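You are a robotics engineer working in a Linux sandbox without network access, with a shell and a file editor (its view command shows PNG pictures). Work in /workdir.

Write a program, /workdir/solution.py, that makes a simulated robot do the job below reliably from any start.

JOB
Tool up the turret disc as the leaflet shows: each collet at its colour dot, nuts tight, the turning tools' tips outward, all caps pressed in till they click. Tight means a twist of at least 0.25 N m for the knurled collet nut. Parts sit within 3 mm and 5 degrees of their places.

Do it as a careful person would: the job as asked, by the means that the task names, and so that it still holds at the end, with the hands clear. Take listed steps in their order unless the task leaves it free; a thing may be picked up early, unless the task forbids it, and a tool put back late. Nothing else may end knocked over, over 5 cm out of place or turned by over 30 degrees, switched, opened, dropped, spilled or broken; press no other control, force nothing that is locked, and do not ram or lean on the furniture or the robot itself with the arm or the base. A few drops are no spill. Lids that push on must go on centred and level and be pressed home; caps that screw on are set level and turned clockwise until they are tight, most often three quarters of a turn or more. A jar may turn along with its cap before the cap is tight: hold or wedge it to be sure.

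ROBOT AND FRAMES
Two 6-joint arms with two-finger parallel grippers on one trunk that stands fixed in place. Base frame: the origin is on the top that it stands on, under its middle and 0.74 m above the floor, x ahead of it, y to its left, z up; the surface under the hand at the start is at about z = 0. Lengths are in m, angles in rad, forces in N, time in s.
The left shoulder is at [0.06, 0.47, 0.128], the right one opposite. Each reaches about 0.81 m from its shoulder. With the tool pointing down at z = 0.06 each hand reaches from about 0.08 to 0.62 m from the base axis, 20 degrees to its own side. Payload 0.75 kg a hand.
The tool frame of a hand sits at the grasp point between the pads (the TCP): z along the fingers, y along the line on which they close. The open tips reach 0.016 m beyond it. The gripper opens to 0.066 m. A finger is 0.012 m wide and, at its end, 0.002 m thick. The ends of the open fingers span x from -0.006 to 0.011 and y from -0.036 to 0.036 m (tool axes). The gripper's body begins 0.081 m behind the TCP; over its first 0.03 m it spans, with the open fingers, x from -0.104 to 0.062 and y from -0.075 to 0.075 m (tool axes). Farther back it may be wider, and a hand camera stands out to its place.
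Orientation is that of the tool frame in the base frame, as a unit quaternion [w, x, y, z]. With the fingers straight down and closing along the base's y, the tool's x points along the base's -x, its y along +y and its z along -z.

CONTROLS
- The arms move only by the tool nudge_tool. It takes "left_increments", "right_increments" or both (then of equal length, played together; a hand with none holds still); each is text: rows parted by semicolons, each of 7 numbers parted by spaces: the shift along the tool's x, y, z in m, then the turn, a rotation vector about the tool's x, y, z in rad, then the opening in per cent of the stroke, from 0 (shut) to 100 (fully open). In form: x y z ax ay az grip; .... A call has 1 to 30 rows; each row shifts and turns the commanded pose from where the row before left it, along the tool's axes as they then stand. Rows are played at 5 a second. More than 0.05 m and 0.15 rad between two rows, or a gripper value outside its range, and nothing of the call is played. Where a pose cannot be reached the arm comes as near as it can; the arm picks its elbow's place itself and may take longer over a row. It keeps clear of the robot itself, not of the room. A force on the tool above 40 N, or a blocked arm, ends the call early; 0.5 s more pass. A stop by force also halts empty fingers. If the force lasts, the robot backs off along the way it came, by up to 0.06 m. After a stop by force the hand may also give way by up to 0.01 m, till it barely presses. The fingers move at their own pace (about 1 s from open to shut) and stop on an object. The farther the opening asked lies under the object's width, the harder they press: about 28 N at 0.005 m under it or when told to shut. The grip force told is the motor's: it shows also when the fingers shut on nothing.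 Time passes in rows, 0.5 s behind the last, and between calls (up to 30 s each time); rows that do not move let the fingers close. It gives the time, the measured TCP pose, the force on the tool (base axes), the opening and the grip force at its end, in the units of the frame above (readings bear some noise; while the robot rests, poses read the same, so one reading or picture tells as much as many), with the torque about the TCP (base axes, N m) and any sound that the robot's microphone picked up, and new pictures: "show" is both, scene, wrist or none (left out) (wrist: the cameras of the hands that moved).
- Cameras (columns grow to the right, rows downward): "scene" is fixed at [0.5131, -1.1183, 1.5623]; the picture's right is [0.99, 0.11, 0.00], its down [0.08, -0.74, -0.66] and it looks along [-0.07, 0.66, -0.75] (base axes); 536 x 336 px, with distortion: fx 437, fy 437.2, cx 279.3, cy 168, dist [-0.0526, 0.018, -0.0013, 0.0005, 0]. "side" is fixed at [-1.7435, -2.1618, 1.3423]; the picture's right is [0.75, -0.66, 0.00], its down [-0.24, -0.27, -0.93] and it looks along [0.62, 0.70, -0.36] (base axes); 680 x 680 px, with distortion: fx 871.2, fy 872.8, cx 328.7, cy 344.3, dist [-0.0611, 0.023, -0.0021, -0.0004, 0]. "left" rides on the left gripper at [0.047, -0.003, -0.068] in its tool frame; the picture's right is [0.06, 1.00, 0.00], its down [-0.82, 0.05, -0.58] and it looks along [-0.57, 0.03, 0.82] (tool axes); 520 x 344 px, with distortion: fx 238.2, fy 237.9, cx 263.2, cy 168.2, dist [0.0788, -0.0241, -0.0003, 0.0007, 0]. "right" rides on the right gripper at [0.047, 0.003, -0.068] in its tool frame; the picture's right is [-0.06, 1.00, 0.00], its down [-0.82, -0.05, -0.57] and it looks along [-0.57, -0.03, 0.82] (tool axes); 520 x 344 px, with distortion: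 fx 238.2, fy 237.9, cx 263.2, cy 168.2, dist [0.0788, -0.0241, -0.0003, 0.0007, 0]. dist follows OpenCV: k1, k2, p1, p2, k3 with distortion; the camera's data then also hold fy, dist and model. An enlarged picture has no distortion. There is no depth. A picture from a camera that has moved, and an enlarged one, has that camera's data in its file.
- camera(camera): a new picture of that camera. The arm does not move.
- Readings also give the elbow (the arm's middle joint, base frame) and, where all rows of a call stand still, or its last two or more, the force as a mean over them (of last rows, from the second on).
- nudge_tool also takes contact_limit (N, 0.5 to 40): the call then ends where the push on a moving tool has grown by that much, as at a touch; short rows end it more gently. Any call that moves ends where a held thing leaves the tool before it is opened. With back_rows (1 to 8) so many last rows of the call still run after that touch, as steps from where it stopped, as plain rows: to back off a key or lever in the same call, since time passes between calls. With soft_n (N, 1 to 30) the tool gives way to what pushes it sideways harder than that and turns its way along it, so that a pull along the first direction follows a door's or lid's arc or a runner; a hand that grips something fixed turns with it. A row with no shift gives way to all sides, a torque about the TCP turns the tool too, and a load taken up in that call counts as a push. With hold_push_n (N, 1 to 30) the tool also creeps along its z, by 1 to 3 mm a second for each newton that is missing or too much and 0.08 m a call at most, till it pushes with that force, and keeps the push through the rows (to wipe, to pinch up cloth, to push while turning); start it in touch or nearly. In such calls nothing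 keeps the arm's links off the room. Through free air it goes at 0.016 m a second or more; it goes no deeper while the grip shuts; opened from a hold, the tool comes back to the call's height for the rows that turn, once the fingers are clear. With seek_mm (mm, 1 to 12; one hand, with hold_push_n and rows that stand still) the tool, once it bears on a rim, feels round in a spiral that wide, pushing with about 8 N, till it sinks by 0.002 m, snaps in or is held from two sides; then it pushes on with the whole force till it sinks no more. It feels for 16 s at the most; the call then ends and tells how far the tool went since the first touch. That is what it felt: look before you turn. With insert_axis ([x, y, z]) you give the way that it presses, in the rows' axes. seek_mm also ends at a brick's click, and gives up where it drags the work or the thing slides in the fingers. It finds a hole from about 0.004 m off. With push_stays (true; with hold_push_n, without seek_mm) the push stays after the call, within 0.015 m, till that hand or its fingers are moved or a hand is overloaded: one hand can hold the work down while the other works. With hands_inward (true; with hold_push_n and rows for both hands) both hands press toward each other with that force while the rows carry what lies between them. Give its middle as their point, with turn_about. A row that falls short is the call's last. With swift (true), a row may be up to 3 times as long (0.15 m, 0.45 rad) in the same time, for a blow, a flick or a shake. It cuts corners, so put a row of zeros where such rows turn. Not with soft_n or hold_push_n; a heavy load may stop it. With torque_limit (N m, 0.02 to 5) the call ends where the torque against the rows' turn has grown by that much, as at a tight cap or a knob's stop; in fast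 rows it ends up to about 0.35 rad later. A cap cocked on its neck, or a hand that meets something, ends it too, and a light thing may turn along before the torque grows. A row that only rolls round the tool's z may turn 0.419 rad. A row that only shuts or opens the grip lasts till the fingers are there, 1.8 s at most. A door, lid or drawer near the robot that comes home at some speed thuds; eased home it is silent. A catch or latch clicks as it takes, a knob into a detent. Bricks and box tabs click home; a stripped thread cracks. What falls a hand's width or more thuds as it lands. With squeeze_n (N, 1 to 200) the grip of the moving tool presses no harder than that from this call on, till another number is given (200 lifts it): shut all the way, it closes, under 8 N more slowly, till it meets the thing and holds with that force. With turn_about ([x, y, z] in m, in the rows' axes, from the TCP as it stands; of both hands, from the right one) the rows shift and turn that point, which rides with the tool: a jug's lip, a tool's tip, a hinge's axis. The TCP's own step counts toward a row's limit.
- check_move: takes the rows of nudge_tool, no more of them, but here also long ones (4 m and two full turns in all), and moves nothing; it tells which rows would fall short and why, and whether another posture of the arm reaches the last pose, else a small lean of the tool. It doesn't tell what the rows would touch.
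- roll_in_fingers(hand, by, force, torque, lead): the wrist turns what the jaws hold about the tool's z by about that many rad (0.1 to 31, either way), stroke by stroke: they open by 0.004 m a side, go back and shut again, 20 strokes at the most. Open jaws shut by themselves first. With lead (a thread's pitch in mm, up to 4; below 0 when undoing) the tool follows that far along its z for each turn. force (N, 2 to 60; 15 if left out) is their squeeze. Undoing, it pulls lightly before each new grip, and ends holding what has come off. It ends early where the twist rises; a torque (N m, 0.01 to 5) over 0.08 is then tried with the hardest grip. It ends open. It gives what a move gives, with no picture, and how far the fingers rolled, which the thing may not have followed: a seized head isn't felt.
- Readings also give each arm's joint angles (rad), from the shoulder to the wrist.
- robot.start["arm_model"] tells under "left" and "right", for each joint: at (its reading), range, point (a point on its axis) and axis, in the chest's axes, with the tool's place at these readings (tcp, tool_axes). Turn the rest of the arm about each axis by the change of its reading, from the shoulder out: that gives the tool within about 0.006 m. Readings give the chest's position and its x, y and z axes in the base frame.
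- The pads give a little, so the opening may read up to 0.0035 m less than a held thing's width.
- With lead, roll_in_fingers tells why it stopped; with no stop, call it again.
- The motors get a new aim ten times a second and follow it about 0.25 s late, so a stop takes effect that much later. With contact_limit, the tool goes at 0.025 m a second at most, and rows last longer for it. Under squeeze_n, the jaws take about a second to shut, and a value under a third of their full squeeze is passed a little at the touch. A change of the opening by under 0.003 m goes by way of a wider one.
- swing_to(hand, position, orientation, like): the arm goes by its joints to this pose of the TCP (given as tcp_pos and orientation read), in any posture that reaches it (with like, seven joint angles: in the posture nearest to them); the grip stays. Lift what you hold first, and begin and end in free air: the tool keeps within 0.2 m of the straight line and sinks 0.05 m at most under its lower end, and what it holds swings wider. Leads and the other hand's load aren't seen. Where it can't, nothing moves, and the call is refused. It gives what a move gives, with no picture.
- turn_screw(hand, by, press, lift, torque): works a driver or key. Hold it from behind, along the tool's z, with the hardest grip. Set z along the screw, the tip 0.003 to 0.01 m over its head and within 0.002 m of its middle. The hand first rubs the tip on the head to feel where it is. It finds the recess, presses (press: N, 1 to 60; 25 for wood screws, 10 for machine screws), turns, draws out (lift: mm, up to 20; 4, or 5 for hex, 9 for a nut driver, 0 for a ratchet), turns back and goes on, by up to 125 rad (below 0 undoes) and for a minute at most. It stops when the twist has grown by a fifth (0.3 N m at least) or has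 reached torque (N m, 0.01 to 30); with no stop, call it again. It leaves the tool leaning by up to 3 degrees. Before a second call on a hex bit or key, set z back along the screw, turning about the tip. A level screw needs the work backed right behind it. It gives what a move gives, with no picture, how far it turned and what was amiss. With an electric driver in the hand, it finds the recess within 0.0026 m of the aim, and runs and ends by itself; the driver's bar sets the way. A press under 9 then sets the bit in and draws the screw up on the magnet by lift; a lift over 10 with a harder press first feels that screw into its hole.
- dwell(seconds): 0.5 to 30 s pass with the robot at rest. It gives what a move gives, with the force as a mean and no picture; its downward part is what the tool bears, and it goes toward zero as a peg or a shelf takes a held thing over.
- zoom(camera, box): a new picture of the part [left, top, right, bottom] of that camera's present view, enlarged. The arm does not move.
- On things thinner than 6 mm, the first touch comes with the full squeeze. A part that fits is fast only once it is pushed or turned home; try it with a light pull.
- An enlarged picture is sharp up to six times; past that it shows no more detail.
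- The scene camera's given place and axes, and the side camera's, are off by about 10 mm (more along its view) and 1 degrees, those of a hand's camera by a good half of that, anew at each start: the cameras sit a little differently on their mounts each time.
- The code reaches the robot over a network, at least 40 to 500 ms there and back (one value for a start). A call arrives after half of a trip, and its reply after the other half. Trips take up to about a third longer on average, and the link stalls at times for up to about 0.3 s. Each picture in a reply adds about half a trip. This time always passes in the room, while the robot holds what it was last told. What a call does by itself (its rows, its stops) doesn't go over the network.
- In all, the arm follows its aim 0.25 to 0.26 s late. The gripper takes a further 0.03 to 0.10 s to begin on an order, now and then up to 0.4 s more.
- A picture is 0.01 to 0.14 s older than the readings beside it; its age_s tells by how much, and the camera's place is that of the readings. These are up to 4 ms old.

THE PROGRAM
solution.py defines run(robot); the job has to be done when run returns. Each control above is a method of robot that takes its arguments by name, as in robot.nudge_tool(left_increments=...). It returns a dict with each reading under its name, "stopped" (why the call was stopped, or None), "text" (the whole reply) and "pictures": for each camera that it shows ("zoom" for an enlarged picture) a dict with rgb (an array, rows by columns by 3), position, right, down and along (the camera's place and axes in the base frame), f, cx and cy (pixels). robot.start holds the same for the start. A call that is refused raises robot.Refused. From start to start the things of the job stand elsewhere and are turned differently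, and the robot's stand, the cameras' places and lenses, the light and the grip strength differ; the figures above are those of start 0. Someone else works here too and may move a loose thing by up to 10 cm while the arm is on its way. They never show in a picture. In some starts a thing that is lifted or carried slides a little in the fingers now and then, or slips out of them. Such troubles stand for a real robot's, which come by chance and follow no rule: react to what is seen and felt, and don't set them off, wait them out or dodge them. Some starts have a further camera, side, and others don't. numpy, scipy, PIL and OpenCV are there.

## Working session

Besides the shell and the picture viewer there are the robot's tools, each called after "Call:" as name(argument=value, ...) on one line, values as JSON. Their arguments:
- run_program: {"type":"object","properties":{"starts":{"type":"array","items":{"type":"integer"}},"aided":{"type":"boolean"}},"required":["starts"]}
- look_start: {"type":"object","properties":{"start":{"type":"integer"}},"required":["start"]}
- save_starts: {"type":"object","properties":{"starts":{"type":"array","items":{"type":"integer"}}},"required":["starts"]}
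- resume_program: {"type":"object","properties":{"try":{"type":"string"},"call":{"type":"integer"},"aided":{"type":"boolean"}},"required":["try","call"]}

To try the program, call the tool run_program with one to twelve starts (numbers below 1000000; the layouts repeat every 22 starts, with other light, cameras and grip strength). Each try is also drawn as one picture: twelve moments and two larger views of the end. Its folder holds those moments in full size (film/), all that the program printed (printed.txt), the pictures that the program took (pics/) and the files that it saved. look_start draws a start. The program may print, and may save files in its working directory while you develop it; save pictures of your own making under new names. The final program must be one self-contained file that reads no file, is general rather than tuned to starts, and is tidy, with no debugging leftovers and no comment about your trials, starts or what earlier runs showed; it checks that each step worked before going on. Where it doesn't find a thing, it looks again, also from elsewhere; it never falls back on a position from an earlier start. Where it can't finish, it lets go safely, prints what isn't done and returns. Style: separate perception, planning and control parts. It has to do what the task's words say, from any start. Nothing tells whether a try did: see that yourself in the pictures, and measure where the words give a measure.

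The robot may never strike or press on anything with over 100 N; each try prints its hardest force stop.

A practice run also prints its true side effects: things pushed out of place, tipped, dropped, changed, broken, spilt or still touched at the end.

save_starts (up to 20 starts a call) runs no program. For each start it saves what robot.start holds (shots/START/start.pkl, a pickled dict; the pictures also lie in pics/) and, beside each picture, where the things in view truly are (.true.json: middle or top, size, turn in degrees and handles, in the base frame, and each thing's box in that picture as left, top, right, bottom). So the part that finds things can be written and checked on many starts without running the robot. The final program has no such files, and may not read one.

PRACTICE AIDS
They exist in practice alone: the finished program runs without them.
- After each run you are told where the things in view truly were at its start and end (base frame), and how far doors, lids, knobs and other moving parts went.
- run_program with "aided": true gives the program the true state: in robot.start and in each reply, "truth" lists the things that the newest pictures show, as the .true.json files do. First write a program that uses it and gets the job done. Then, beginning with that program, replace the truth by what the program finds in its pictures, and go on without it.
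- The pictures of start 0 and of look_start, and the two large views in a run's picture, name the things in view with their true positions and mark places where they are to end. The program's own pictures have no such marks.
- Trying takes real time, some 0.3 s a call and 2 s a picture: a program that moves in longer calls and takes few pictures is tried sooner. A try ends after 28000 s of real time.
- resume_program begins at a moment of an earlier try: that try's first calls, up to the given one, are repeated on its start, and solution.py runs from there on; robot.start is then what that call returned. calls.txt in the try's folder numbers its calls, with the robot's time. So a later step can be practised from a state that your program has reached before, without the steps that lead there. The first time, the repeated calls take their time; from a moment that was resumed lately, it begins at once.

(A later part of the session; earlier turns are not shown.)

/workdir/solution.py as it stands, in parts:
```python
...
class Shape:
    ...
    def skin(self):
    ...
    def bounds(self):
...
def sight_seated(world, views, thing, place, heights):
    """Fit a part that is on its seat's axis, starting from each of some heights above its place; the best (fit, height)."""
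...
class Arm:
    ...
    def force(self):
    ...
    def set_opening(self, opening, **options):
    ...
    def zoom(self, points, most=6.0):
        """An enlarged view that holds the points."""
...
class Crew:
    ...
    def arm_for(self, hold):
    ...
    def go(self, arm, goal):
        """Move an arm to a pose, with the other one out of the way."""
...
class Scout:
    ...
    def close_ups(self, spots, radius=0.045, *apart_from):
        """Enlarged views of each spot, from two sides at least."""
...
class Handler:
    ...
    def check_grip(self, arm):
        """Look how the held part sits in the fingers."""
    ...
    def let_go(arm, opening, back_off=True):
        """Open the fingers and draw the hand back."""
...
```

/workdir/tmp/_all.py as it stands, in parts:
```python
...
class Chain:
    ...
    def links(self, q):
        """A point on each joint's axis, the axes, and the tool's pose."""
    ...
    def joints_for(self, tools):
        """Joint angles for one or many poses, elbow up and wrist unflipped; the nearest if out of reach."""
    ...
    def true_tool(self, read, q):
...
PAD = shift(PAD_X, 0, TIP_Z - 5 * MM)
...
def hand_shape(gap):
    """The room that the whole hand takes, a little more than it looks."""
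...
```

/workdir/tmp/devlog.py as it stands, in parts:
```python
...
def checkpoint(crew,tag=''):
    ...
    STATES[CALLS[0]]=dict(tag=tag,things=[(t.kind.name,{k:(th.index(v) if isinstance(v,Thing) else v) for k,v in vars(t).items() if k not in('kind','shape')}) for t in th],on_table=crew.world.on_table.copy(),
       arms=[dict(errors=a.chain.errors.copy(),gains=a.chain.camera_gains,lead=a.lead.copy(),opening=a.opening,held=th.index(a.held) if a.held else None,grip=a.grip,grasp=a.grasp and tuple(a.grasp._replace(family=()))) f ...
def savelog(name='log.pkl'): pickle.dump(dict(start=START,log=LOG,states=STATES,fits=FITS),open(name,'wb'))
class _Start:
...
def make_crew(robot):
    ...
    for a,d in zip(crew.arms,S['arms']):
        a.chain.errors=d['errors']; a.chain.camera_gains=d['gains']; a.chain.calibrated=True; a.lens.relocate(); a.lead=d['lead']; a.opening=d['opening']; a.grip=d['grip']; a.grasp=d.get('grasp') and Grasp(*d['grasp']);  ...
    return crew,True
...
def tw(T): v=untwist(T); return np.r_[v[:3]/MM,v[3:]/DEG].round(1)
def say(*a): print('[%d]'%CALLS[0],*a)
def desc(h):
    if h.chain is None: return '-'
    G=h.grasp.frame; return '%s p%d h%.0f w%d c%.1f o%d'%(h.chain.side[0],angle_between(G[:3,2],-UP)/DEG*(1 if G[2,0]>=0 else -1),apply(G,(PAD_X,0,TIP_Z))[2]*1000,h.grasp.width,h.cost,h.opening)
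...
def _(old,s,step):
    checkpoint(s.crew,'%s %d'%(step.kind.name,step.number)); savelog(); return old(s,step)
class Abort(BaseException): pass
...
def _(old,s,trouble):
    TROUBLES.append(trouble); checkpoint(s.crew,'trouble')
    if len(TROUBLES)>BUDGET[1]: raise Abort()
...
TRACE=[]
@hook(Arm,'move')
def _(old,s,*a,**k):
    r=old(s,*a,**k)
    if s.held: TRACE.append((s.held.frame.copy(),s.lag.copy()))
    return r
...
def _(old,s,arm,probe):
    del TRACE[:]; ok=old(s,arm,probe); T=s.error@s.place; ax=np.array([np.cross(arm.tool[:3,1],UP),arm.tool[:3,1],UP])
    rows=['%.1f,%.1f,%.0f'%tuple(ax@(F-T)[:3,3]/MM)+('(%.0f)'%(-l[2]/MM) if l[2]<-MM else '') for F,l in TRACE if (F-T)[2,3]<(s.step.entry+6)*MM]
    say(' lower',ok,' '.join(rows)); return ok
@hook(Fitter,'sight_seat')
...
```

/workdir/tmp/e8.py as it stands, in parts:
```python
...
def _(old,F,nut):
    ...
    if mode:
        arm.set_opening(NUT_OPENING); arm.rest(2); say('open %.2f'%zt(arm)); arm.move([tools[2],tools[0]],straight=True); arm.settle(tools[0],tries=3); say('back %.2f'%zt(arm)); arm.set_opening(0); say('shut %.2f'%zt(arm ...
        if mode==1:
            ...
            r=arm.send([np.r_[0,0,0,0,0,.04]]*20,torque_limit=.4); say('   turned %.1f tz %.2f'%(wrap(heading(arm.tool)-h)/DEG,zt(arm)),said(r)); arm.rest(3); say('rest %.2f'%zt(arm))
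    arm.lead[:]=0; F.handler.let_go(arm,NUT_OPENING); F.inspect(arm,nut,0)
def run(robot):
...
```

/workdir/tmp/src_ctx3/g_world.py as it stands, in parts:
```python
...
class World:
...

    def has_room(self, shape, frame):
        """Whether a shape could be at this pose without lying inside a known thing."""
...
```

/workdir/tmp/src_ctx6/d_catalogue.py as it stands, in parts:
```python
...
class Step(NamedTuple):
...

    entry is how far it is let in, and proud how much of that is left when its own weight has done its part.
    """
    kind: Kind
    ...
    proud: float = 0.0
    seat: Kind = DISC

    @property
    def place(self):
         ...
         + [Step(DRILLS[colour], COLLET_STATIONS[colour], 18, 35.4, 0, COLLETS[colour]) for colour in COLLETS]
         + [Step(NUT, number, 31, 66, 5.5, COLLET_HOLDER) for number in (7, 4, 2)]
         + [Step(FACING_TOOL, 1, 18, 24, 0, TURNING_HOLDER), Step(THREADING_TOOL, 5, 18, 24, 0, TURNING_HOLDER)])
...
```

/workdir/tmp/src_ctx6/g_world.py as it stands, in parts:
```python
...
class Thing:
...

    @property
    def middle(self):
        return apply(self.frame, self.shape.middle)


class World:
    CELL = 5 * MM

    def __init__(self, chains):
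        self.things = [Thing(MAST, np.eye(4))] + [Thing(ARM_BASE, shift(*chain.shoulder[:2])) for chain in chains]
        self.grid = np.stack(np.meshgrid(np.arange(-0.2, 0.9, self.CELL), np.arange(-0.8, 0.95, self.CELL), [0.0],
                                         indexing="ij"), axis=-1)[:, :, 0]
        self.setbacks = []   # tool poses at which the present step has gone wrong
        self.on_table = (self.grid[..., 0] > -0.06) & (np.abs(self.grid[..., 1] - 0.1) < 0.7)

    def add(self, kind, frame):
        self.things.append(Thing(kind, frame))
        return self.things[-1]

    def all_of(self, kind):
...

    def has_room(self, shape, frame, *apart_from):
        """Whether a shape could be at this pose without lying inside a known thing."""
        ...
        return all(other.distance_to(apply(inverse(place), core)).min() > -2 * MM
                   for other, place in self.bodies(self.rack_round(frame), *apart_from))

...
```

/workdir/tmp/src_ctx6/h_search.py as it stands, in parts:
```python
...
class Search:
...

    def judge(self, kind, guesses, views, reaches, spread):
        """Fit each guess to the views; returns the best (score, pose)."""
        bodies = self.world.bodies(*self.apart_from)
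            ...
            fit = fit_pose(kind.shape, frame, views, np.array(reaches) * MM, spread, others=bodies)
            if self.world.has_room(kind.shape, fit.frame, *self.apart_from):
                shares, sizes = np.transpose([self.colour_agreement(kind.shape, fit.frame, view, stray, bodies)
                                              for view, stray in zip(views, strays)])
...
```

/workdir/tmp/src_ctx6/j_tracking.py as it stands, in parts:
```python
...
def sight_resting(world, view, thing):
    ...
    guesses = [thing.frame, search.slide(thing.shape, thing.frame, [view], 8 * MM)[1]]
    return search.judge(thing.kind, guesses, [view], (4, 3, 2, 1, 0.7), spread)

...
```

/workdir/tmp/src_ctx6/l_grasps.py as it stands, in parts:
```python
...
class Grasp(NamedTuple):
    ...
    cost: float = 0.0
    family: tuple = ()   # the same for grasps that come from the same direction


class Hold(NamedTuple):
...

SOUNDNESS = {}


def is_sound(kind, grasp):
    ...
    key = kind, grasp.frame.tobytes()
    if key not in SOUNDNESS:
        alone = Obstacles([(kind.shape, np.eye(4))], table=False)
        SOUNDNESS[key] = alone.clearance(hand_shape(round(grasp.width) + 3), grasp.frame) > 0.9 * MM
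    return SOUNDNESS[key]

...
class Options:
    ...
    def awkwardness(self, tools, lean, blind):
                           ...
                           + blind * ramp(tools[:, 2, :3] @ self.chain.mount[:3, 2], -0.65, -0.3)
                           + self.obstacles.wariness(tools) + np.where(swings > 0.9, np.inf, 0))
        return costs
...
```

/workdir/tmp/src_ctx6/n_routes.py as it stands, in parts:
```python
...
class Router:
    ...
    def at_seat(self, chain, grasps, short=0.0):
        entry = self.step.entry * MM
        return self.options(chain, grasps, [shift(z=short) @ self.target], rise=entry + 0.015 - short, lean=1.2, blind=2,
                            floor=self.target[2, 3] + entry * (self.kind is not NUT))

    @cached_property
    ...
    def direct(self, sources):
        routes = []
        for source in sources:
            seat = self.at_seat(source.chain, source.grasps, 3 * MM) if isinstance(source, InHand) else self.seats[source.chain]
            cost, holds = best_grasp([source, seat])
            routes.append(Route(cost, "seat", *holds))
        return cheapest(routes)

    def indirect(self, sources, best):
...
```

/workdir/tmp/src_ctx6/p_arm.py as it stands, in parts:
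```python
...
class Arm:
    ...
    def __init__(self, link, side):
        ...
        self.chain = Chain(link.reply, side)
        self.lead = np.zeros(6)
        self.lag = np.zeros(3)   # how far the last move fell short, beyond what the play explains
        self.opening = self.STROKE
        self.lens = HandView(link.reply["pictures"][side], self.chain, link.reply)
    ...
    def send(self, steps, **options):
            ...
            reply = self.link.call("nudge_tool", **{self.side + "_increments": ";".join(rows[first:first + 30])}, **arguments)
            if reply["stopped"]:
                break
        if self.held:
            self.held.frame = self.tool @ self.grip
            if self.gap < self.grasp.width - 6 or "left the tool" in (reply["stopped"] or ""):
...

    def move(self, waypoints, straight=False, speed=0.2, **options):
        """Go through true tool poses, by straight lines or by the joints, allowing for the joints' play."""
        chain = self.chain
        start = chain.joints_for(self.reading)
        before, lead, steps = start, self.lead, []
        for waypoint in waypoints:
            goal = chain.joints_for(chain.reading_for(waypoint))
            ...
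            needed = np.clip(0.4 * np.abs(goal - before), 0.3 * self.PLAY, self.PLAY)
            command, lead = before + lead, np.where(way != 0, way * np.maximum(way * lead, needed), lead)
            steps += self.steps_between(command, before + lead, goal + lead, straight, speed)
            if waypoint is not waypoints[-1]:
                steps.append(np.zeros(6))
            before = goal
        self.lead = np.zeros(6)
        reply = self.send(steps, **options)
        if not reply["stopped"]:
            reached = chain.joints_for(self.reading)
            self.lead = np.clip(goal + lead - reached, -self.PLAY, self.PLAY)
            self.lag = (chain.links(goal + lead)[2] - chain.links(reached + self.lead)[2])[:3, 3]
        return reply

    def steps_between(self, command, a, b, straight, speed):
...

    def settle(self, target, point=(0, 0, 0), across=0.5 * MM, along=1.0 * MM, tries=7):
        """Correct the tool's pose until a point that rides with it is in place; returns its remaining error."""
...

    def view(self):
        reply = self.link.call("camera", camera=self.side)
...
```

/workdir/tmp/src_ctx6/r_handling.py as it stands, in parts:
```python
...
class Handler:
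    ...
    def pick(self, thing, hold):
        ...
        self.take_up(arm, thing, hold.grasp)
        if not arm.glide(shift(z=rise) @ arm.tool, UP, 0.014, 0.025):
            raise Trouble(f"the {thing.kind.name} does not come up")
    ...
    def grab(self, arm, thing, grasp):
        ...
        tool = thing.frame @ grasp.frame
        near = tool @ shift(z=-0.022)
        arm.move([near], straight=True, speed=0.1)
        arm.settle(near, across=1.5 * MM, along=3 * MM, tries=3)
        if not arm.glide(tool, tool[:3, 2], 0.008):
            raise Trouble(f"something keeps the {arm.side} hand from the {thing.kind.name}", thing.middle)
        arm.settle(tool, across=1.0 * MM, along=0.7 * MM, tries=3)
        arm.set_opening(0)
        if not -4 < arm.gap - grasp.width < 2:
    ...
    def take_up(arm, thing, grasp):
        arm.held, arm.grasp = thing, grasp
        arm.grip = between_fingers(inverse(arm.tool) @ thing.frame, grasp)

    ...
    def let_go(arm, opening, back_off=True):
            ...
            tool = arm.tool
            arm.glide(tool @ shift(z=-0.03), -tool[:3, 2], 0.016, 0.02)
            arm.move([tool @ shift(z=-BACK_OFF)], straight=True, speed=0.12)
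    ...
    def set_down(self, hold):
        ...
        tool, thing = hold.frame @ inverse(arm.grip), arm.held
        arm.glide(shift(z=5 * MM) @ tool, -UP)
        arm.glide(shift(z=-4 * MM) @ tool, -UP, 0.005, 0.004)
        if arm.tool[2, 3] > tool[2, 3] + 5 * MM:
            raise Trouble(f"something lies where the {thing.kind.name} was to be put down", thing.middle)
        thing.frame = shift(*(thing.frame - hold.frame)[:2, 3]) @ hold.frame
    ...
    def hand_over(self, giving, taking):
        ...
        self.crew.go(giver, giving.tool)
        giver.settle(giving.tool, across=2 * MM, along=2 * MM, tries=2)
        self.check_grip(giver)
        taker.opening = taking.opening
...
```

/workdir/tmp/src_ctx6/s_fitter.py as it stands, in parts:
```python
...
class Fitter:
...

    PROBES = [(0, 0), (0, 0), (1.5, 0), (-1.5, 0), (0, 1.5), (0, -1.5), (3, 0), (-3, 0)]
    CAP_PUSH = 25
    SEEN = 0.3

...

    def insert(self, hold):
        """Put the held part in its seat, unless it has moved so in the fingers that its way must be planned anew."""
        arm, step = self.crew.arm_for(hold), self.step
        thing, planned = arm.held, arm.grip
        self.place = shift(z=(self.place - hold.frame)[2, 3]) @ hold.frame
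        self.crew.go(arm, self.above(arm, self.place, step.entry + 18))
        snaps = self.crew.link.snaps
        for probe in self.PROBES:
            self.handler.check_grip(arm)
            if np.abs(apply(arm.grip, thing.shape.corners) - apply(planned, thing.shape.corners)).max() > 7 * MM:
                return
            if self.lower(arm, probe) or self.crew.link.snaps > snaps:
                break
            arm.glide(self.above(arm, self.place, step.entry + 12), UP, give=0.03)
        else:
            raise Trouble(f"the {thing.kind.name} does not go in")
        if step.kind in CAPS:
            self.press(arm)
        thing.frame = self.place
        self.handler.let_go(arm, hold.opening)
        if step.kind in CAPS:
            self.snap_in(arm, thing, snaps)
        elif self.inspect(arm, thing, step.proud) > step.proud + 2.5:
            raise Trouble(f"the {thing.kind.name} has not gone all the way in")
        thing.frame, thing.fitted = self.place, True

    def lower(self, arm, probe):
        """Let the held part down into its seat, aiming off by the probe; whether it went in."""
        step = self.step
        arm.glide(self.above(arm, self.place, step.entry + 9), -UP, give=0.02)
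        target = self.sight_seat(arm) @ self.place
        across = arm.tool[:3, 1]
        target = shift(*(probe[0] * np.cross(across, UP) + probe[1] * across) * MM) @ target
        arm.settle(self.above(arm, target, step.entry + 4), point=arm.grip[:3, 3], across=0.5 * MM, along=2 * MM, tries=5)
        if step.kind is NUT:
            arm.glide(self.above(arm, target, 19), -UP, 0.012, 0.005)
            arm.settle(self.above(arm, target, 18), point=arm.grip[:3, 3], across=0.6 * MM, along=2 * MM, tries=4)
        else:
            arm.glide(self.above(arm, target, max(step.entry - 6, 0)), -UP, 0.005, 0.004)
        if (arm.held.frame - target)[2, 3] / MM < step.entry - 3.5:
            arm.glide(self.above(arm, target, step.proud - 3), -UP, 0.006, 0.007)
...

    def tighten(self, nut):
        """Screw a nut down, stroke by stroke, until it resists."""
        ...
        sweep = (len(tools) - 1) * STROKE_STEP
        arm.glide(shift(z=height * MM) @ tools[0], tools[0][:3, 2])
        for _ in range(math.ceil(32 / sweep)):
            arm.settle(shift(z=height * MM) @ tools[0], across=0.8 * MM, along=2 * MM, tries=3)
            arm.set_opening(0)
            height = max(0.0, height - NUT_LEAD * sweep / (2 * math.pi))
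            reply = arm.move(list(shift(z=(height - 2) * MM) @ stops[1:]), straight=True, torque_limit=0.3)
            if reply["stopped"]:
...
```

```bash
cd /workdir; cat > tmp/p1.py <<'P'
exec(open('/workdir/tmp/ed.py').read())
s=open('src/p_arm.py').read()
a=s.index('    def settle('); b=s.index('    def view(self)')
s=s[:a]+'''    def nudge(self, offset):
        """Shift the command without turning it; returns whether nothing stopped the arm."""
        command = self.chain.links(self.command)[2]
        self.command = self.chain.joints_for(shift(*offset) @ command)
        return not self.send([np.r_[offset @ command[:3, :3], 0, 0, 0]])["stopped"]

    def relax(self):
        """Take off whatever push the arm exerts."""
        if np.linalg.norm(self.push) > 1.5 * MM:
            self.nudge(-self.push)

    def glide(self, target, way, point=(0, 0, 0), step=0.012, give=5 * MM, within=np.inf):
        """Go along a line till a point that rides with the tool is level with its place in the target pose.

        Each step also mends the point's error across the line, and the last steps are short till that is
        within the given distance; with None, the tool is left to follow whatever guides it. Returns False,
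        with the push taken off, where something holds the tool back by more than give.
        """
        error = apply(target, point) - apply(self.tool, point)
        patience = math.ceil(error @ way / step) + 8
        for count in range(patience + 12):
            short = error @ way
            if short < 0.5 * MM:
                break
            across, advance = (error - way * short) * (within is not None), min(step, short + 0.5 * MM)
            if within and np.linalg.norm(across) > within and count < patience:
                advance = np.clip(short - 4 * MM, 0.5 * MM, step)
            if count == 0 and within and not self.is_heading(target, way):
                free = not self.move([shift(*way * (advance - short)) @ target], straight=True, speed=0.07, near=True)["stopped"]
            else:
                free = self.nudge(across + way * advance)
            error = apply(target, point) - apply(self.tool, point)
            if not free or self.push @ way > give:
                self.relax()
                break
        return error @ way < 2.5 * MM

    def is_heading(self, target, way):
        """Whether the tool is turned as in the target pose, with the joints' play taken up along the way."""
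        lead = (self.chain.links(self.command)[2] - self.reading)[:3, 3]
        return lead @ way > MM and np.linalg.norm(rotvec(target[:3, :3].T @ self.tool[:3, :3])) < 1.2 * DEG

'''+s[b:]
open('src/p_arm.py','w').write(s)
sub('p_arm.py',
('''        self.lead = np.zeros(6)
        self.lag = np.zeros(3)   # how far the last move fell short, beyond what the play explains
''','''        self.command = self.joints   # the joint angles that the motors aim at, less the arm's sag
'''),
('''    @property
    def tool(self):
        """Where the tool truly is."""
        return self.chain.true_tool(self.reading, self.chain.joints_for(self.reading))
''','''    @property
    def joints(self):
        return self.chain.joints_for(self.reading)

    @property
    def tool(self):
        """Where the tool truly is."""
        return self.chain.true_tool(self.reading, self.joints)

    @property
    def idle_command(self):
        """The command, as far as the joints' play accounts for it."""
        return self.joints + np.clip(self.command - self.joints, -self.PLAY, self.PLAY)

    @property
    def push(self):
        """How much farther than that the command lies beyond the tool."""
        return (self.chain.links(self.command)[2] - self.chain.links(self.idle_command)[2])[:3, 3]
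'''),
('''            if reply["stopped"]:
                break
        if self.held:''','''            if reply["stopped"]:
                self.command = self.joints
                break
        if self.held:'''),
('''    def move(self, waypoints, straight=False, speed=0.2, **options):
        """Go through true tool poses, by straight lines or by the joints, allowing for the joints' play."""
        chain = self.chain
        start = chain.joints_for(self.reading)
        before, lead, steps = start, self.lead, []
''','''    def move(self, waypoints, straight=False, speed=0.2, near=False, **options):
        """Go through true tool poses, by straight lines or by the joints, allowing for the joints' play.

        What the arm falls short by is put down to its sag, unless it is near things that it may touch.
        """
        chain = self.chain
        before, lead, steps = self.joints, self.idle_command - self.joints, []
'''),
('''            command, lead = before + lead, np.where(way != 0, way * np.maximum(way * lead, needed), lead)
            steps += self.steps_between(command, before + lead, goal + lead, straight, speed)
''','''            lead = np.where(way != 0, way * np.maximum(way * lead, needed), lead)
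            steps += self.steps_between(self.command, before + lead, goal + lead, straight, speed)
'''),
('''            before = goal
        self.lead = np.zeros(6)
        reply = self.send(steps, **options)
        if not reply["stopped"]:
            reached = chain.joints_for(self.reading)
            self.lead = np.clip(goal + lead - reached, -self.PLAY, self.PLAY)
            self.lag = (chain.links(goal + lead)[2] - chain.links(reached + self.lead)[2])[:3, 3]
        return reply
''','''            before, self.command = goal, goal + lead
        reply = self.send(steps, **options)
        if not near:
            self.command = self.idle_command
        return reply
'''))
sub('r_handling.py',
('''arm.glide(shift(z=rise) @ arm.tool, UP, 0.014, 0.025)''','''arm.glide(shift(z=rise) @ arm.tool, UP, step=0.014, give=0.02)'''),
('''        near = tool @ shift(z=-0.022)
        arm.move([near], straight=True, speed=0.1)
        arm.settle(near, across=1.5 * MM, along=3 * MM, tries=3)
        if not arm.glide(tool, tool[:3, 2], 0.008):
            raise Trouble(f"something keeps the {arm.side} hand from the {thing.kind.name}", thing.middle)
        arm.settle(tool, across=1.0 * MM, along=0.7 * MM, tries=3)
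''','''        arm.move([tool @ shift(z=-0.026)], straight=True, speed=0.1)
        if not arm.glide(tool, tool[:3, 2], PAD[:3, 3], step=8 * MM, give=7 * MM, within=1.2 * MM):
            raise Trouble(f"something keeps the {arm.side} hand from the {thing.kind.name}", thing.middle)
'''),
('''arm.held, arm.grasp = thing, grasp
''','''arm.held, arm.grasp = thing, grasp._replace(held=True)
'''),
('''-tool[:3, 2], 0.016, 0.02)''','''-tool[:3, 2], step=0.016, give=0.02)'''),
('''        arm.glide(shift(z=5 * MM) @ tool, -UP)
        arm.glide(shift(z=-4 * MM) @ tool, -UP, 0.005, 0.004)
''','''        arm.glide(shift(z=5 * MM) @ tool, -UP)
        arm.glide(shift(z=-4 * MM) @ tool, -UP, step=4 * MM, give=4 * MM, within=None)
        arm.relax()
'''),
('''        giver.settle(giving.tool, across=2 * MM, along=2 * MM, tries=2)
''',''))
sub('l_grasps.py',
('''    family: tuple = ()   # the same for grasps that come from the same direction
''','''    family: tuple = ()   # the same for grasps that come from the same direction
    held: bool = False   # whether a hand has the part so just now
'''),
('''    if key not in SOUNDNESS:
''','''    if key not in SOUNDNESS and not grasp.held:
'''),
('''    return SOUNDNESS[key]''','''    return grasp.held or SOUNDNESS[key]'''),
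('''                           + self.obstacles.wariness(tools) +''','''                           + self.obstacles.wariness(tools) + crampedness(self.chain, tools) +'''),
('''SOUNDNESS = {}
''','''def crampedness(chain, tools):
    """A cost for fingers in the room round its own base that an arm keeps clear of."""
    spots = tools[:, None, :3, 3] + hand_shape(50).corners[-16:] @ tools[:, :3, :3].swapaxes(1, 2)
    gaps = np.maximum(np.linalg.norm((spots - chain.shoulder)[..., :2], axis=-1) - 0.112, spots[..., 2] - 0.08)
    return 5 * ramp(gaps.min(axis=1), 0.014, -0.01)


SOUNDNESS = {}
'''))
sub('h_search.py',
('''    def judge(self, kind, guesses, views, reaches, spread):
        """Fit each guess to the views; returns the best (score, pose)."""''','''    def judge(self, kind, guesses, views, reaches, spread, known=False):
        """Fit each guess to the views; returns the best (score, pose). A known thing may be inside another."""'''),
('''            if self.world.has_room(kind.shape, fit.frame, *self.apart_from):
                shares''','''            if known or self.world.has_room(kind.shape, fit.frame):
                shares'''))
sub('j_tracking.py',('(4, 3, 2, 1, 0.7), spread)','(4, 3, 2, 1, 0.7), spread, known=True)'))
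sub('g_world.py',('def has_room(self, shape, frame, *apart_from)','def has_room(self, shape, frame)'),('self.rack_round(frame), *apart_from)','self.rack_round(frame))'))
P
python tmp/p1.py; sed -n 95,278p src/a_geometry.py
```

```text
    """Smallest rotation that takes direction a to direction b."""
    axis = np.cross(unit(a), unit(b))
    if np.linalg.norm(axis) < 1e-9:
        axis = np.cross(a, X_AXIS if abs(unit(a)[0]) < 0.9 else Y_AXIS)
    return rot(unit(axis) * angle_between(a, b))


def heading(frame):
    return math.atan2(frame[1, 0], frame[0, 0])


def rectangle(half_x, half_y, corner=0.0):
    """Anticlockwise outline, with its corners cut off if asked."""
    x, y, c = half_x, half_y, corner
    if not corner:
        return np.array([(x, y), (-x, y), (-x, -y), (x, -y)])
    return np.array([(x, y - c), (x - c, y), (c - x, y), (-x, y - c),
                     (-x, c - y), (c - x, -y), (x - c, -y), (x, c - y)])


def regular(sides, apothem):
    angles = (np.arange(sides) + 0.5) * 2 * math.pi / sides
    return np.column_stack([np.cos(angles), np.sin(angles)]) * apothem / math.cos(math.pi / sides)


class Solid:
    """A convex piece of a body: its faces' planes, and points along its edges."""

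    def __init__(self, corners, colour, spacing):
        hull = ConvexHull(corners)
        planes = np.unique(np.round(hull.equations, 6), axis=0)
        self.normals, self.offsets = planes[:, :3], -planes[:, 3]
        self.corners = corners[hull.vertices]
        self.colour = colour
        skin = [self.corners]
        for face, (ends, beside) in enumerate(zip(hull.simplices, hull.neighbors)):
            for k, other in enumerate(beside):
                if other > face and hull.equations[face, :3] @ hull.equations[other, :3] < 0.999:
                    a, b = corners[np.delete(ends, k)]
                    skin.append(np.linspace(a, b, int(np.linalg.norm(b - a) / spacing) + 2)[1:-1])
        self.skin = np.vstack(skin)


class Shape:
    """A body as convex solids plus points along the edges that a camera can see.

    The builders take millimetres; everything stored is in metres.
    """

    def __init__(self, spacing=2.0):
        self.spacing = spacing
        self.edges = np.zeros((0, 13))   # point, tangent, the two faces' normals, weight
        self.cones = []                  # round faces, whose outline depends on the view
        self.solids = []
        self.colour = "steel"

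    def in_colour(self, colour):
        """Set the colour of the solids that are added next."""
        self.colour = colour
        return self

    def _add(self, points, tangents, normal_a, normal_b, weight):
        columns = np.broadcast_arrays(points * MM, tangents, normal_a, normal_b)
        rows = np.hstack(columns + (np.full((len(points), 1), weight),))
        self.edges = np.vstack([self.edges, rows])

    def line(self, start, end, normal_a, normal_b, weight=1.0):
        start, end = np.asarray(start, float), np.asarray(end, float)
        count = max(1, round(np.linalg.norm(end - start) / self.spacing))
        steps = (np.arange(count)[:, None] + 0.5) / count
        self._add(start + steps * (end - start), unit(end - start), unit(normal_a), unit(normal_b), weight)
        return self

    def outline(self, corners, z, weight=1.0):
        """A polygon drawn on, or cut into, an upward face."""
        for a, b in zip(corners, np.roll(corners, -1, axis=0)):
            self.line((*a, z), (*b, z), UP, UP, weight)
        return self

    def circle(self, radius, z, centre=(0, 0), faces=((0, 1), (0, 1)), weight=1.0):
        """A ring edge; faces gives the (radial, axial) normals on its two sides."""
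        count = max(16, round(2 * math.pi * radius / self.spacing))
        angles = np.arange(count) * 2 * math.pi / count
        radial = np.column_stack([np.cos(angles), np.sin(angles), np.zeros(count)])
        normals = [unit(radial * out + UP * up) for out, up in faces]
        self._add(radial * radius + (*centre, z), np.cross(UP, radial), *normals, weight)
        return self

    def solid(self, corners):
        self.solids.append(Solid(np.asarray(corners, float) * MM, self.colour, 1.5 * self.spacing * MM))
        return self

    def box(self, xs, ys, zs):
        return self.solid(list(itertools.product(xs, ys, zs)))

    def prism(self, corners, bottom, top, weight=1.0, foot=1.0):
        corners = np.asarray(corners, float)
        following = np.roll(corners, -1, axis=0)
        sides = unit(np.cross(np.pad(following - corners, ((0, 0), (0, 1))), UP))
        for i, (a, b) in enumerate(zip(corners, following)):
            self.line((*a, top), (*b, top), UP, sides[i], weight)
            if foot:
                self.line((*a, bottom), (*b, bottom), -UP, sides[i], weight * foot)
            self.line((*a, bottom), (*a, top), sides[i - 1], sides[i], weight)
        return self.solid([(*c, z) for c in corners for z in (bottom, top)])

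    def lathe(self, profile, centre=(0, 0), weight=1.0):
        """A convex turned body; profile lists (radius, z) from the bottom up."""
        profile = np.asarray(profile, float)
        steps = np.diff(profile, axis=0)
        normals = np.vstack([(0, -1), unit(steps[:, ::-1] * (1, -1)), (0, 1)])
        for i, (radius, z) in enumerate(profile):
            self.circle(radius, z, centre, normals[i:i + 2], weight)
        for a, b, normal in zip(profile, profile[1:], normals[1:]):
            count = round(np.linalg.norm(b - a) / self.spacing)
            if count:
                along = a + (np.arange(count)[:, None] + 0.5) / count * (b - a)
                self.cones.append((along * MM, normal, np.array([*centre, 0]) * MM, weight))
        ring = regular(16, 0.99)
        return self.solid([(*(c * radius + centre), z) for radius, z in profile for c in ring])

    @cached_property
    def corners(self):
        return np.vstack([solid.corners for solid in self.solids])

    @cached_property
    def skin(self):
        return np.vstack([solid.skin for solid in self.solids])

    @cached_property
    def bounds(self):
        return np.array([self.corners.min(axis=0), self.corners.max(axis=0)])

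    @cached_property
    def middle(self):
        return self.bounds.mean(axis=0)

    @cached_property
    def radius(self):
        return np.linalg.norm(self.corners - self.middle, axis=1).max()

    def hides(self, points, eye, margin=0.0):
        """Whether the body, grown by margin, lies between the eye and each point."""
        rays = eye - points
        lengths = np.linalg.norm(rays, axis=1)
        rays = rays / lengths[:, None]
        hidden = np.zeros(len(points), bool)
        for solid in self.solids:
            slope = solid.normals @ rays.T
            slope[np.abs(slope) < 1e-9] = 1e-9
            reach = (solid.offsets[:, None] + margin - solid.normals @ points.T) / slope
            enter = np.where(slope < 0, reach, 0).max(axis=0, initial=0)
            leave = np.where(slope > 0, reach, lengths).min(axis=0)
            leave = np.minimum(leave, lengths)
            hidden |= leave - enter > 1.5 * MM
        return hidden

    @cached_property
    def planes(self):
        """All solids' planes, padded to the same number for each."""
        most = max(len(solid.offsets) for solid in self.solids)
        return np.array([np.resize(np.column_stack([solid.normals, solid.offsets]), (most, 4)) for solid in self.solids])

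    def distance_to(self, points):
        """About how far each point is from the body; negative inside."""
        return (self.planes[..., :3] @ points.T - self.planes[..., 3:]).max(axis=1).min(axis=0)

    def seen_from(self, eye):
        """Points, tangents and weights of the edges that are visible from the eye."""
        sight = unit(eye - self.edges[:, :3])
        facing = np.maximum((sight * self.edges[:, 6:9]).sum(1), (sight * self.edges[:, 9:12]).sum(1))
        rows = [self.edges[facing > 0.03][:, [0, 1, 2, 3, 4, 5, 12]]]
        for along, (out, up), centre, weight in self.cones:
            x, y, z = eye - centre
            radius, height = along[0]
            cosine = (out * radius - up * (z - height)) / (out * math.hypot(x, y) + 1e-12)
            if abs(cosine) < 1:
                for angle in math.atan2(y, x) + np.array([1, -1]) * math.acos(cosine):
                    radial = np.array([math.cos(angle), math.sin(angle), 0])
                    points = centre + along[:, :1] * radial + along[:, 1:] * UP
                    rows.append(np.hstack([points, np.tile([*(out * UP - up * radial), weight], (len(points), 1))]))
        rows = np.vstack(rows)
        rows = rows[~self.hides(rows[:, :3], eye)]
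        return rows[:, :3], rows[:, 3:6], rows[:, 6]
```

```bash
cd /workdir; cat > tmp/p2.py <<'P'
exec(open('/workdir/tmp/ed.py').read())
sub('l_grasps.py',
('''    spots = tools[:, None, :3, 3] + hand_shape(50).corners[-16:] @ tools[:, :3, :3].swapaxes(1, 2)
    gaps = np.maximum(np.linalg.norm((spots - chain.shoulder)[..., :2], axis=-1) - 0.112, spots[..., 2] - 0.08)
    return 5 * ramp(gaps.min(axis=1), 0.014, -0.01)
''','''    costs, near = np.zeros(len(tools)), np.linalg.norm((tools[:, :3, 3] - chain.shoulder)[:, :2], axis=1) < 0.23
    fingers = hand_shape(56).skin[hand_shape(56).skin[:, 2] > -0.06][::8]
    spots = tools[near, None, :3, 3] + fingers @ tools[near, :3, :3].swapaxes(1, 2)
    gaps = np.maximum(np.linalg.norm((spots - chain.shoulder)[..., :2], axis=-1) - 0.112, spots[..., 2] - 0.08)
    costs[near] = 6 * ramp(gaps.min(axis=1), 0.012, -0.012)
    return costs
'''))
sub('d_catalogue.py',
('''    entry is how far it is let in, and proud how much of that is left when its own weight has done its part.
''','''    entry is how far it is let in, and proud how much of that is left when its own weight has done its part;
    over is how far before that it is already passing round something.
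'''),
('''    seat: Kind = DISC
''','''    seat: Kind = DISC
    over: float = 0.0
'''),
('Step(NUT, number, 31, 66, 5.5, COLLET_HOLDER)','Step(NUT, number, 31, 17, 5.5, COLLET_HOLDER, 49)'))
sub('n_routes.py',
('''        entry = self.step.entry * MM
        return self.options(chain, grasps, [shift(z=short) @ self.target], rise=entry + 0.015 - short, lean=1.2, blind=2,
                            floor=self.target[2, 3] + entry * (self.kind is not NUT))
''','''        entry, over = self.step.entry * MM, self.step.over * MM
        return self.options(chain, grasps, [shift(z=short) @ self.target], rise=entry + over + 0.015 - short,
                            lean=1.2, blind=2, floor=self.target[2, 3] + entry * (not over))
'''),
('''        routes = []
        for source in sources:
            seat = self.at_seat(source.chain, source.grasps, 3 * MM) if isinstance(source, InHand) else self.seats[source.chain]
            cost, holds = best_grasp([source, seat])
            routes.append(Route(cost, "seat", *holds))
        return cheapest(routes)
''','''        """The best route in one grasp. A part that is already held may be left to sink the last of its way."""
        routes = []
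        for source in sources:
            seats = [(0, self.seats[source.chain])] if source in self.picks else [
                (extra, self.at_seat(source.chain, source.grasps, short * MM))
                for extra, short in ((0, 3), (3, max(5, 0.4 * self.step.entry)))]
            for extra, seat in seats:
                cost, holds = best_grasp([source, seat])
                routes.append(Route(cost + extra, "seat", *holds))
        return cheapest(routes)
'''.replace('if source in self.picks','if not isinstance(source, InHand)')))
s=open('src/s_fitter.py').read()
a=s.index('    def insert(');
s=s[:a]+'''    def insert(self, hold):
        """Put the held part in its seat, unless it has moved so in the fingers that its way must be planned anew."""
        arm, step = self.crew.arm_for(hold), self.step
        thing, planned, clear = arm.held, arm.grip, step.entry + step.over + 15
        self.place = shift(z=(self.place - hold.frame)[2, 3]) @ hold.frame
        self.crew.go(arm, self.above(arm, self.place, clear + 2))
        snaps = self.crew.link.snaps
        for probe in self.PROBES:
            self.handler.check_grip(arm)
            if np.abs(apply(arm.grip, thing.shape.corners) - apply(planned, thing.shape.corners)).max() > 7 * MM:
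                return
            if self.lower(arm, probe) or self.crew.link.snaps > snaps:
                break
            arm.glide(self.above(arm, self.place, clear), UP, step=0.016, give=0.02)
        else:
            raise Trouble(f"the {thing.kind.name} does not go in")
        if step.kind in CAPS:
            self.press(arm, snaps)
        arm.relax()
        thing.frame = self.place
        self.handler.let_go(arm, hold.opening)
        if step.kind in CAPS:
            self.snap_in(arm, thing, snaps)
        elif self.inspect(arm, thing, step.proud) > step.proud + self.FLUSH:
            raise Trouble(f"the {thing.kind.name} has not gone all the way in")
        thing.frame, thing.fitted = self.place, True

    def lower(self, arm, probe):
        """Let the held part down into its seat, aiming off by the probe; whether it went in."""
        step, foot, across = self.step, arm.grip[:3, 3], arm.tool[:3, 1]
        target = shift(*(probe[0] * np.cross(across, UP) + probe[1] * across) * MM) @ self.sight_seat(arm) @ self.place

        def height():
            return (arm.held.frame - target)[2, 3] / MM

        if step.over and not arm.glide(self.above(arm, target, step.entry + 10), -UP, foot, 9 * MM, within=2 * MM):
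            return False
        arm.glide(self.above(arm, target, step.entry), -UP, foot, 5 * MM, within=0.7 * MM)
        for stride in (5, 8, 8):
            depth = step.proud - 2 if stride > 5 else max(step.proud - 2, step.entry - 8)
            arm.glide(self.above(arm, target, depth), -UP, foot, stride * MM, within=None)
            if not step.proud + 3.5 < height() < step.entry - 4:
                break
        return height() < max(step.proud + 3.5, min(step.entry - 8, 0.6 * step.entry))

    def press(self, arm, snaps):
        """Push straight down, harder and harder, until there is a click."""
        for _ in range(9):
            if self.crew.link.snaps > snaps or arm.force[2] > self.CAP_PUSH or not arm.nudge(-UP * 5 * MM):
                break

    def snap_in(self, arm, thing, snaps):
        """Press on a cap with shut fingers until it has clicked."""
        for _ in range(3):
            if self.crew.link.snaps > snaps:
                return
            self.inspect(arm, thing, self.step.proud)
            axes = arm.tool[:3, :3]
            tips = finger_shape(0).corners @ axes.T
            lowest = tips[tips[:, 2] < tips[:, 2].min() + 2 * MM].mean(axis=0)
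            tool = pose(apply(thing.frame, (0, 0, thing.shape.bounds[1, 2])) - lowest, axes)
            arm.set_opening(0)
            arm.move([shift(z=0.02) @ tool], straight=True, speed=0.1)
            arm.glide(tool, -UP, step=6 * MM, within=MM)
            self.press(arm, snaps)
            arm.glide(shift(z=0.03) @ tool, UP, step=0.016, give=0.02)
            arm.opening = arm.STROKE
            arm.move([tool @ shift(z=-BACK_OFF)], straight=True, speed=0.1)
        if self.crew.link.snaps == snaps:
            raise Trouble(f"the {thing.kind.name} does not click in")

    def inspect(self, arm, thing, expected):
        """Look that the part stands on its seat's axis; returns how many millimetres it is above its place."""
        top = shift(z=self.step.entry * MM * 0.5) @ self.place
        view = arm.zoom(np.vstack([apply(frame, thing.shape.corners * (1.3, 1.3, 1)) for frame in (self.place, top)]), 4)
        heights = [expected, *np.arange(0, self.step.entry + 3, 4)]
        fit, height = sight_seated(self.world, [view], thing, self.place, heights)
        if fit.support < self.SEEN or not -2.5 < height < self.step.proud + self.FLUSH:
            views = self.scout.close_ups([apply(self.place, thing.shape.middle)], 0.045, thing)
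            fit, height = sight_seated(self.world, views, thing, self.place, heights)
        if fit.support < self.SEEN or height < -3.5:
            thing.fitted = False
            raise Trouble(f"the {thing.kind.name} is not in its seat", thing.middle)
        thing.frame = fit.frame
        return height

'''+s[s.index('    def tighten('):]
open('src/s_fitter.py','w').write(s)
sub('s_fitter.py',
('''    PROBES = [(0, 0), (0, 0), (1.5, 0), (-1.5, 0), (0, 1.5), (0, -1.5), (3, 0), (-3, 0)]
    CAP_PUSH = 25
''','''    # Where each attempt aims, in millimetres off the seat as it is seen: along the fingers' width, and their stroke.
    PROBES = [(0.3, 0), (0.3, 0), (1.5, 0), (-1.1, 0), (0.3, 1.3), (0.3, -1.3), (2.6, 0), (-2.3, 0)]
    CAP_PUSH = 28
    FLUSH = 2.5
'''),
('''        arm.glide(shift(z=height * MM) @ tools[0], tools[0][:3, 2])
''','''        arm.glide(shift(z=height * MM) @ tools[0], tools[0][:3, 2], PAD[:3, 3], within=1.2 * MM)
'''),
('''            arm.settle(shift(z=height * MM) @ tools[0], across=0.8 * MM, along=2 * MM, tries=3)
''',''),
('straight=True, torque_limit=0.3)','straight=True, near=True, torque_limit=0.3)'))
sub('tmp/devlog.py',
('lead=a.lead.copy()','lead=a.command.copy()'),("a.lead=d['lead']","a.command=d['lead']"),
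("def say(*a): print('[%d]'%CALLS[0],*a)","DEV=[]\ndef say(*a):\n    DEV.append(' '.join(map(str,('[%d]'%CALLS[0],*a))))"),
("def savelog(name='log.pkl'): pickle","def savelog(name='log.pkl'): open('dev.txt','w').write('\\n'.join(DEV)+'\\n'); pickle"),
("TROUBLES.append(trouble);","TROUBLES.append(trouble); say('TROUBLE',trouble);"),
("""@hook(Arm,'move')
def _(old,s,*a,**k):
    r=old(s,*a,**k)
    if s.held: TRACE.append((s.held.frame.copy(),s.lag.copy()))""","""@hook(Arm,'send')
def _(old,s,*a,**k):
    r=old(s,*a,**k)
    if s.held: TRACE.append((s.held.frame.copy(),s.push.copy()))"""),
("if l[2]<-MM else","if l[2]<-2*MM else"),("say(' lower',ok,","say(' lower',ok,probe,"))
sub('tmp/e8.py',("arm.settle(tools[0],tries=3); ",""),("arm.lead[:]=0; ","arm.relax(); "),("    savelog()","    savelog(); print('calls',CALLS[0],'troubles',len(TROUBLES))"))
P
python tmp/p2.py; cat > tmp/t43.py <<'P'
exec(open('/workdir/tmp/rv.py').read())
R=Run('030_start134'); ch=R.chains['left']
o=[(T,"body" in r['text']) for T,r in pickle.load(open('runs/030_start134/out.pkl','rb')) if 'joint' not in r['text']]
c=crampedness(ch,np.array([T for T,_ in o])); l=np.array([x for _,x in o]); print(np.sort(c[l]).round(1),np.sort(c[~l]).round(1)[-30:])
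P
python tmp/t43.py; tmp/mk.sh tmp/devlog.py tmp/e8.py; python -m pyflakes solution.py 2>&1 | head
```

```text
[ 0.   0.   0.   0.   0.1  0.4  0.5  0.7  0.7  1.2  1.3  1.6  1.7  1.9  2.2  2.2  2.2  2.4  2.5  2.7  2.8  3.3  3.6  3.8  4.2  4.5  4.5  4.8  4.8  4.8  5.7  5.7  5.8
  5.8  6.3  7.1  9.4 10.4 10.7 11.1 12.6 13.2 16.1] [0.  0.  0.  0.  0.  0.  0.  0.  0.  0.  0.  0.  0.  0.  0.  0.  0.  0.  0.  0.  0.  0.2 0.2 0.3 0.4 0.4 0.4 0.4 0.7 0.9]
2785 solution.py
python3.13: No module named pyflakes
```

```bash
cd /workdir; sed -i 's/6 \* ramp(gaps.min(axis=1), 0.012, -0.012)/8 * ramp(gaps.min(axis=1), 0.02, -0.012)/' src/l_grasps.py; tmp/mk.sh tmp/devlog.py tmp/e8.py
```

```text
2785 solution.py
```

Call:
run_program(starts=[134,136])

```text
start 134: the program ran to its end; ended at 1127 s after 826 calls; force stops 1, the hardest at 41 N; side effects: tu chuck1 is still touched; picture: runs/031_start134/film.png
truly, at the start (base frame, m): collet holder middle [0.551, 0.37, 0.037], turned -135.0 degrees; red collet middle [0.411, -0.119, 0.038], turned -72.0 degrees; gold spot drill middle [0.467, -0.078, 0.037], turned -72.0 degrees; collet holder middle [0.577, 0.532, 0.037], turned -146.0 degrees; yellow collet middle [0.434, -0.19, 0.038], turned -72.0 degrees; black twist drill middle [0.482, -0.124, 0.042], turned -72.0 degrees; collet holder middle [0.212, 0.186, 0.037], turned -2.0 degrees; green collet middle [0.457, -0.261, 0.038], turned -72.0 degrees; silver reamer middle [0.497, -0.17, 0.041], turned -72.0 degrees; turning holder middle [0.112, 0.249, 0.037], turned -118.0 degrees; black facing tool middle [0.503, -0.218, 0.039], turned -72.0 degrees; turning holder middle [0.247, 0.434, 0.023], turned -122.0 degrees; silver threading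 tool middle [0.519, -0.264, 0.039], turned -72.0 degrees; knurled collet nut middle [0.283, -0.006, 0.013], turned 79.0 degrees; knurled collet nut middle [0.223, -0.078, 0.013], turned 31.0 degrees; knurled collet nut middle [0.324, -0.26, 0.013], turned -10.0 degrees
truly, at the end (base frame, m): collet holder middle [0.442, 0.078, 0.065], turned -136.0 degrees; red collet middle [0.411, -0.119, 0.038], turned -72.0 degrees; gold spot drill middle [0.467, -0.078, 0.037], turned -72.0 degrees; collet holder middle [0.302, 0.075, 0.101], turned 44.0 degrees; yellow collet middle [0.434, -0.19, 0.038], turned -72.0 degrees; black twist drill middle [0.482, -0.124, 0.042], turned -72.0 degrees; collet holder middle [0.333, 0.037, 0.083], turned -15.0 degrees; green collet middle [0.457, -0.261, 0.038], turned -72.0 degrees; silver reamer middle [0.497, -0.17, 0.041], turned -72.0 degrees; turning holder middle [0.112, 0.249, 0.037], turned -118.0 degrees; black facing tool middle [0.503, -0.218, 0.039], turned -72.0 degrees; turning holder middle [0.247, 0.434, 0.023], turned -122.0 degrees; silver threading tool middle [0.519, -0.264, 0.039], turned -72.0 degrees; knurled collet nut middle [0.283, -0.006, 0.013], turned 79.0 degrees; knurled collet nut middle [0.223, -0.078, 0.013], turned 31.0 degrees; knurled collet nut middle [0.324, -0.26, 0.013], turned -10.0 degrees
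the collet holder at station 2: the collet holder is not in its seat
the collet holder at station 2: the left arm was stopped on its way: stopped in row 13 (left hand): the force on the tool passed its limit at 41 N (the readings are from after the stop); the commanded pose is now the measured one
the collet holder at station 2: the collet holder is not in its seat
the collet holder at station 2: the collet holder does not go in
the collet holder at station 2: the collet holder does not go in
the collet holder at station 2: the collet holder does not go in
Traceback (most recent call last):
  File "solution.py", line 2781, in run
    for step in STEPS[sum(t.fitted for t in W.things):]: job.do(step)
                                                         ~~~~~~^^^^^^
  File "solution.py", line 2689, in <lambda>
    new=lambda *a,**k: f(old,*a,**k)
                       ~^^^^^^^^^^^^
  File "solution.py", line 2722, in _
    checkpoint(s.crew,'%s %d'%(step.kind.name,step.number)); savelog(); return old(s,step)
                                                                               ~~~^^^^^^^^
  File "solution.py", line 2637, in do
    raise GiveUp(f"{step} could not be fitted")
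<run_path>.GiveUp: the collet holder at station 2 could not be fitted
calls 826 troubles 6

start 136: the program ran to its end; ended at 1014 s after 723 calls; force stops 2, the hardest at 45 N; side effects: tu drill is still touched; picture: runs/031_start136/film.png
truly, at the start (base frame, m): collet holder middle [0.213, 0.578, 0.037], turned 139.0 degrees; red collet middle [0.358, -0.083, 0.038], turned -99.0 degrees; gold spot drill middle [0.427, -0.073, 0.037], turned -99.0 degrees; collet holder middle [0.561, 0.367, 0.037], turned 66.0 degrees; yellow collet middle [0.346, -0.157, 0.038], turned -99.0 degrees; black twist drill middle [0.419, -0.121, 0.042], turned -99.0 degrees; collet holder middle [0.18, 0.227, 0.037], turned 45.0 degrees; green collet middle [0.334, -0.231, 0.038], turned -99.0 degrees; silver reamer middle [0.412, -0.168, 0.041], turned -99.0 degrees; turning holder middle [0.424, 0.543, 0.037], turned 37.0 degrees; black facing tool middle [0.395, -0.214, 0.039], turned -99.0 degrees; turning holder middle [0.478, 0.175, 0.037], turned -24.0 degrees; silver threading tool middle [0.388, -0.261, 0.039], turned -99.0 degrees; knurled collet nut middle [0.095, -0.085, 0.013], turned 25.0 degrees; knurled collet nut middle [0.231, -0.224, 0.013], turned -78.0 degrees; knurled collet nut middle [0.124, -0.214, 0.013], turned 70.0 degrees
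truly, at the end (base frame, m): collet holder middle [0.32, 0.202, 0.065], turned 0.0 degrees; red collet middle [0.248, 0.028, 0.096], turned -41.0 degrees; gold spot drill middle [0.248, 0.028, 0.111], turned -52.0 degrees; collet holder middle [0.392, 0.028, 0.065], turned 44.0 degrees; yellow collet middle [0.392, 0.027, 0.096], turned -179.0 degrees; black twist drill middle [0.42, -0.12, 0.084], turned -100.0 degrees; collet holder middle [0.248, 0.028, 0.065], turned -45.0 degrees; green collet middle [0.32, 0.202, 0.096], turned -60.0 degrees; silver reamer middle [0.411, -0.168, 0.041], turned -99.0 degrees; turning holder middle [0.218, 0.1, 0.065], turned -90.0 degrees; black facing tool middle [0.395, -0.214, 0.039], turned -99.0 degrees; turning holder middle [0.422, 0.1, 0.065], turned 0.0 degrees; silver threading tool middle [0.388, -0.262, 0.039], turned -99.0 degrees; knurled collet nut middle [0.095, -0.085, 0.013], turned 25.0 degrees; knurled collet nut middle [0.231, -0.224, 0.013], turned -78.0 degrees; knurled collet nut middle [0.124, -0.214, 0.013], turned 70.0 degrees
the turning holder at station 5: the fingers shut to 46 mm on the turning holder
the green collet at station 7: the right arm has no clear way
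the green collet at station 7: the right arm has no clear way
the green collet at station 7: the right arm has no clear way
the twist drill at station 4: the right arm has no clear way
the twist drill at station 4: the right arm has no clear way
the twist drill at station 4: the right arm has no clear way
the twist drill at station 4: the right arm has no clear way
the twist drill at station 4: the right arm has no clear way
the twist drill at station 4: the right arm has no clear way
the twist drill at station 4: the right arm has no clear way
the twist drill at station 4: the right arm has no clear way
the twist drill at station 4: the right arm has no clear way
Traceback (most recent call last):
  File "solution.py", line 2781, in run
    for step in STEPS[sum(t.fitted for t in W.things):]: job.do(step)
                                                         ~~~~~~^^^^^^
  File "solution.py", line 2689, in <lambda>
    new=lambda *a,**k: f(old,*a,**k)
                       ~^^^^^^^^^^^^
  File "solution.py", line 2722, in _
    checkpoint(s.crew,'%s %d'%(step.kind.name,step.number)); savelog(); return old(s,step)
                                                                               ~~~^^^^^^^^
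  File "solution.py", line 2630, in do
    self.recover(pending)
    ~~~~~~~~~~~~^^^^^^^^^
  File "solution.py", line 2689, in <lambda>
    new=lambda *a,**k: f(old,*a,**k)
                       ~^^^^^^^^^^^^
  File "solution.py", line 2728, in _
    if len(TROUBLES)>BUDGET[1]: raise Abort()
                                ^^^^^^^^^^^^^
<run_path>.Abort
calls 723 troubles 13
```

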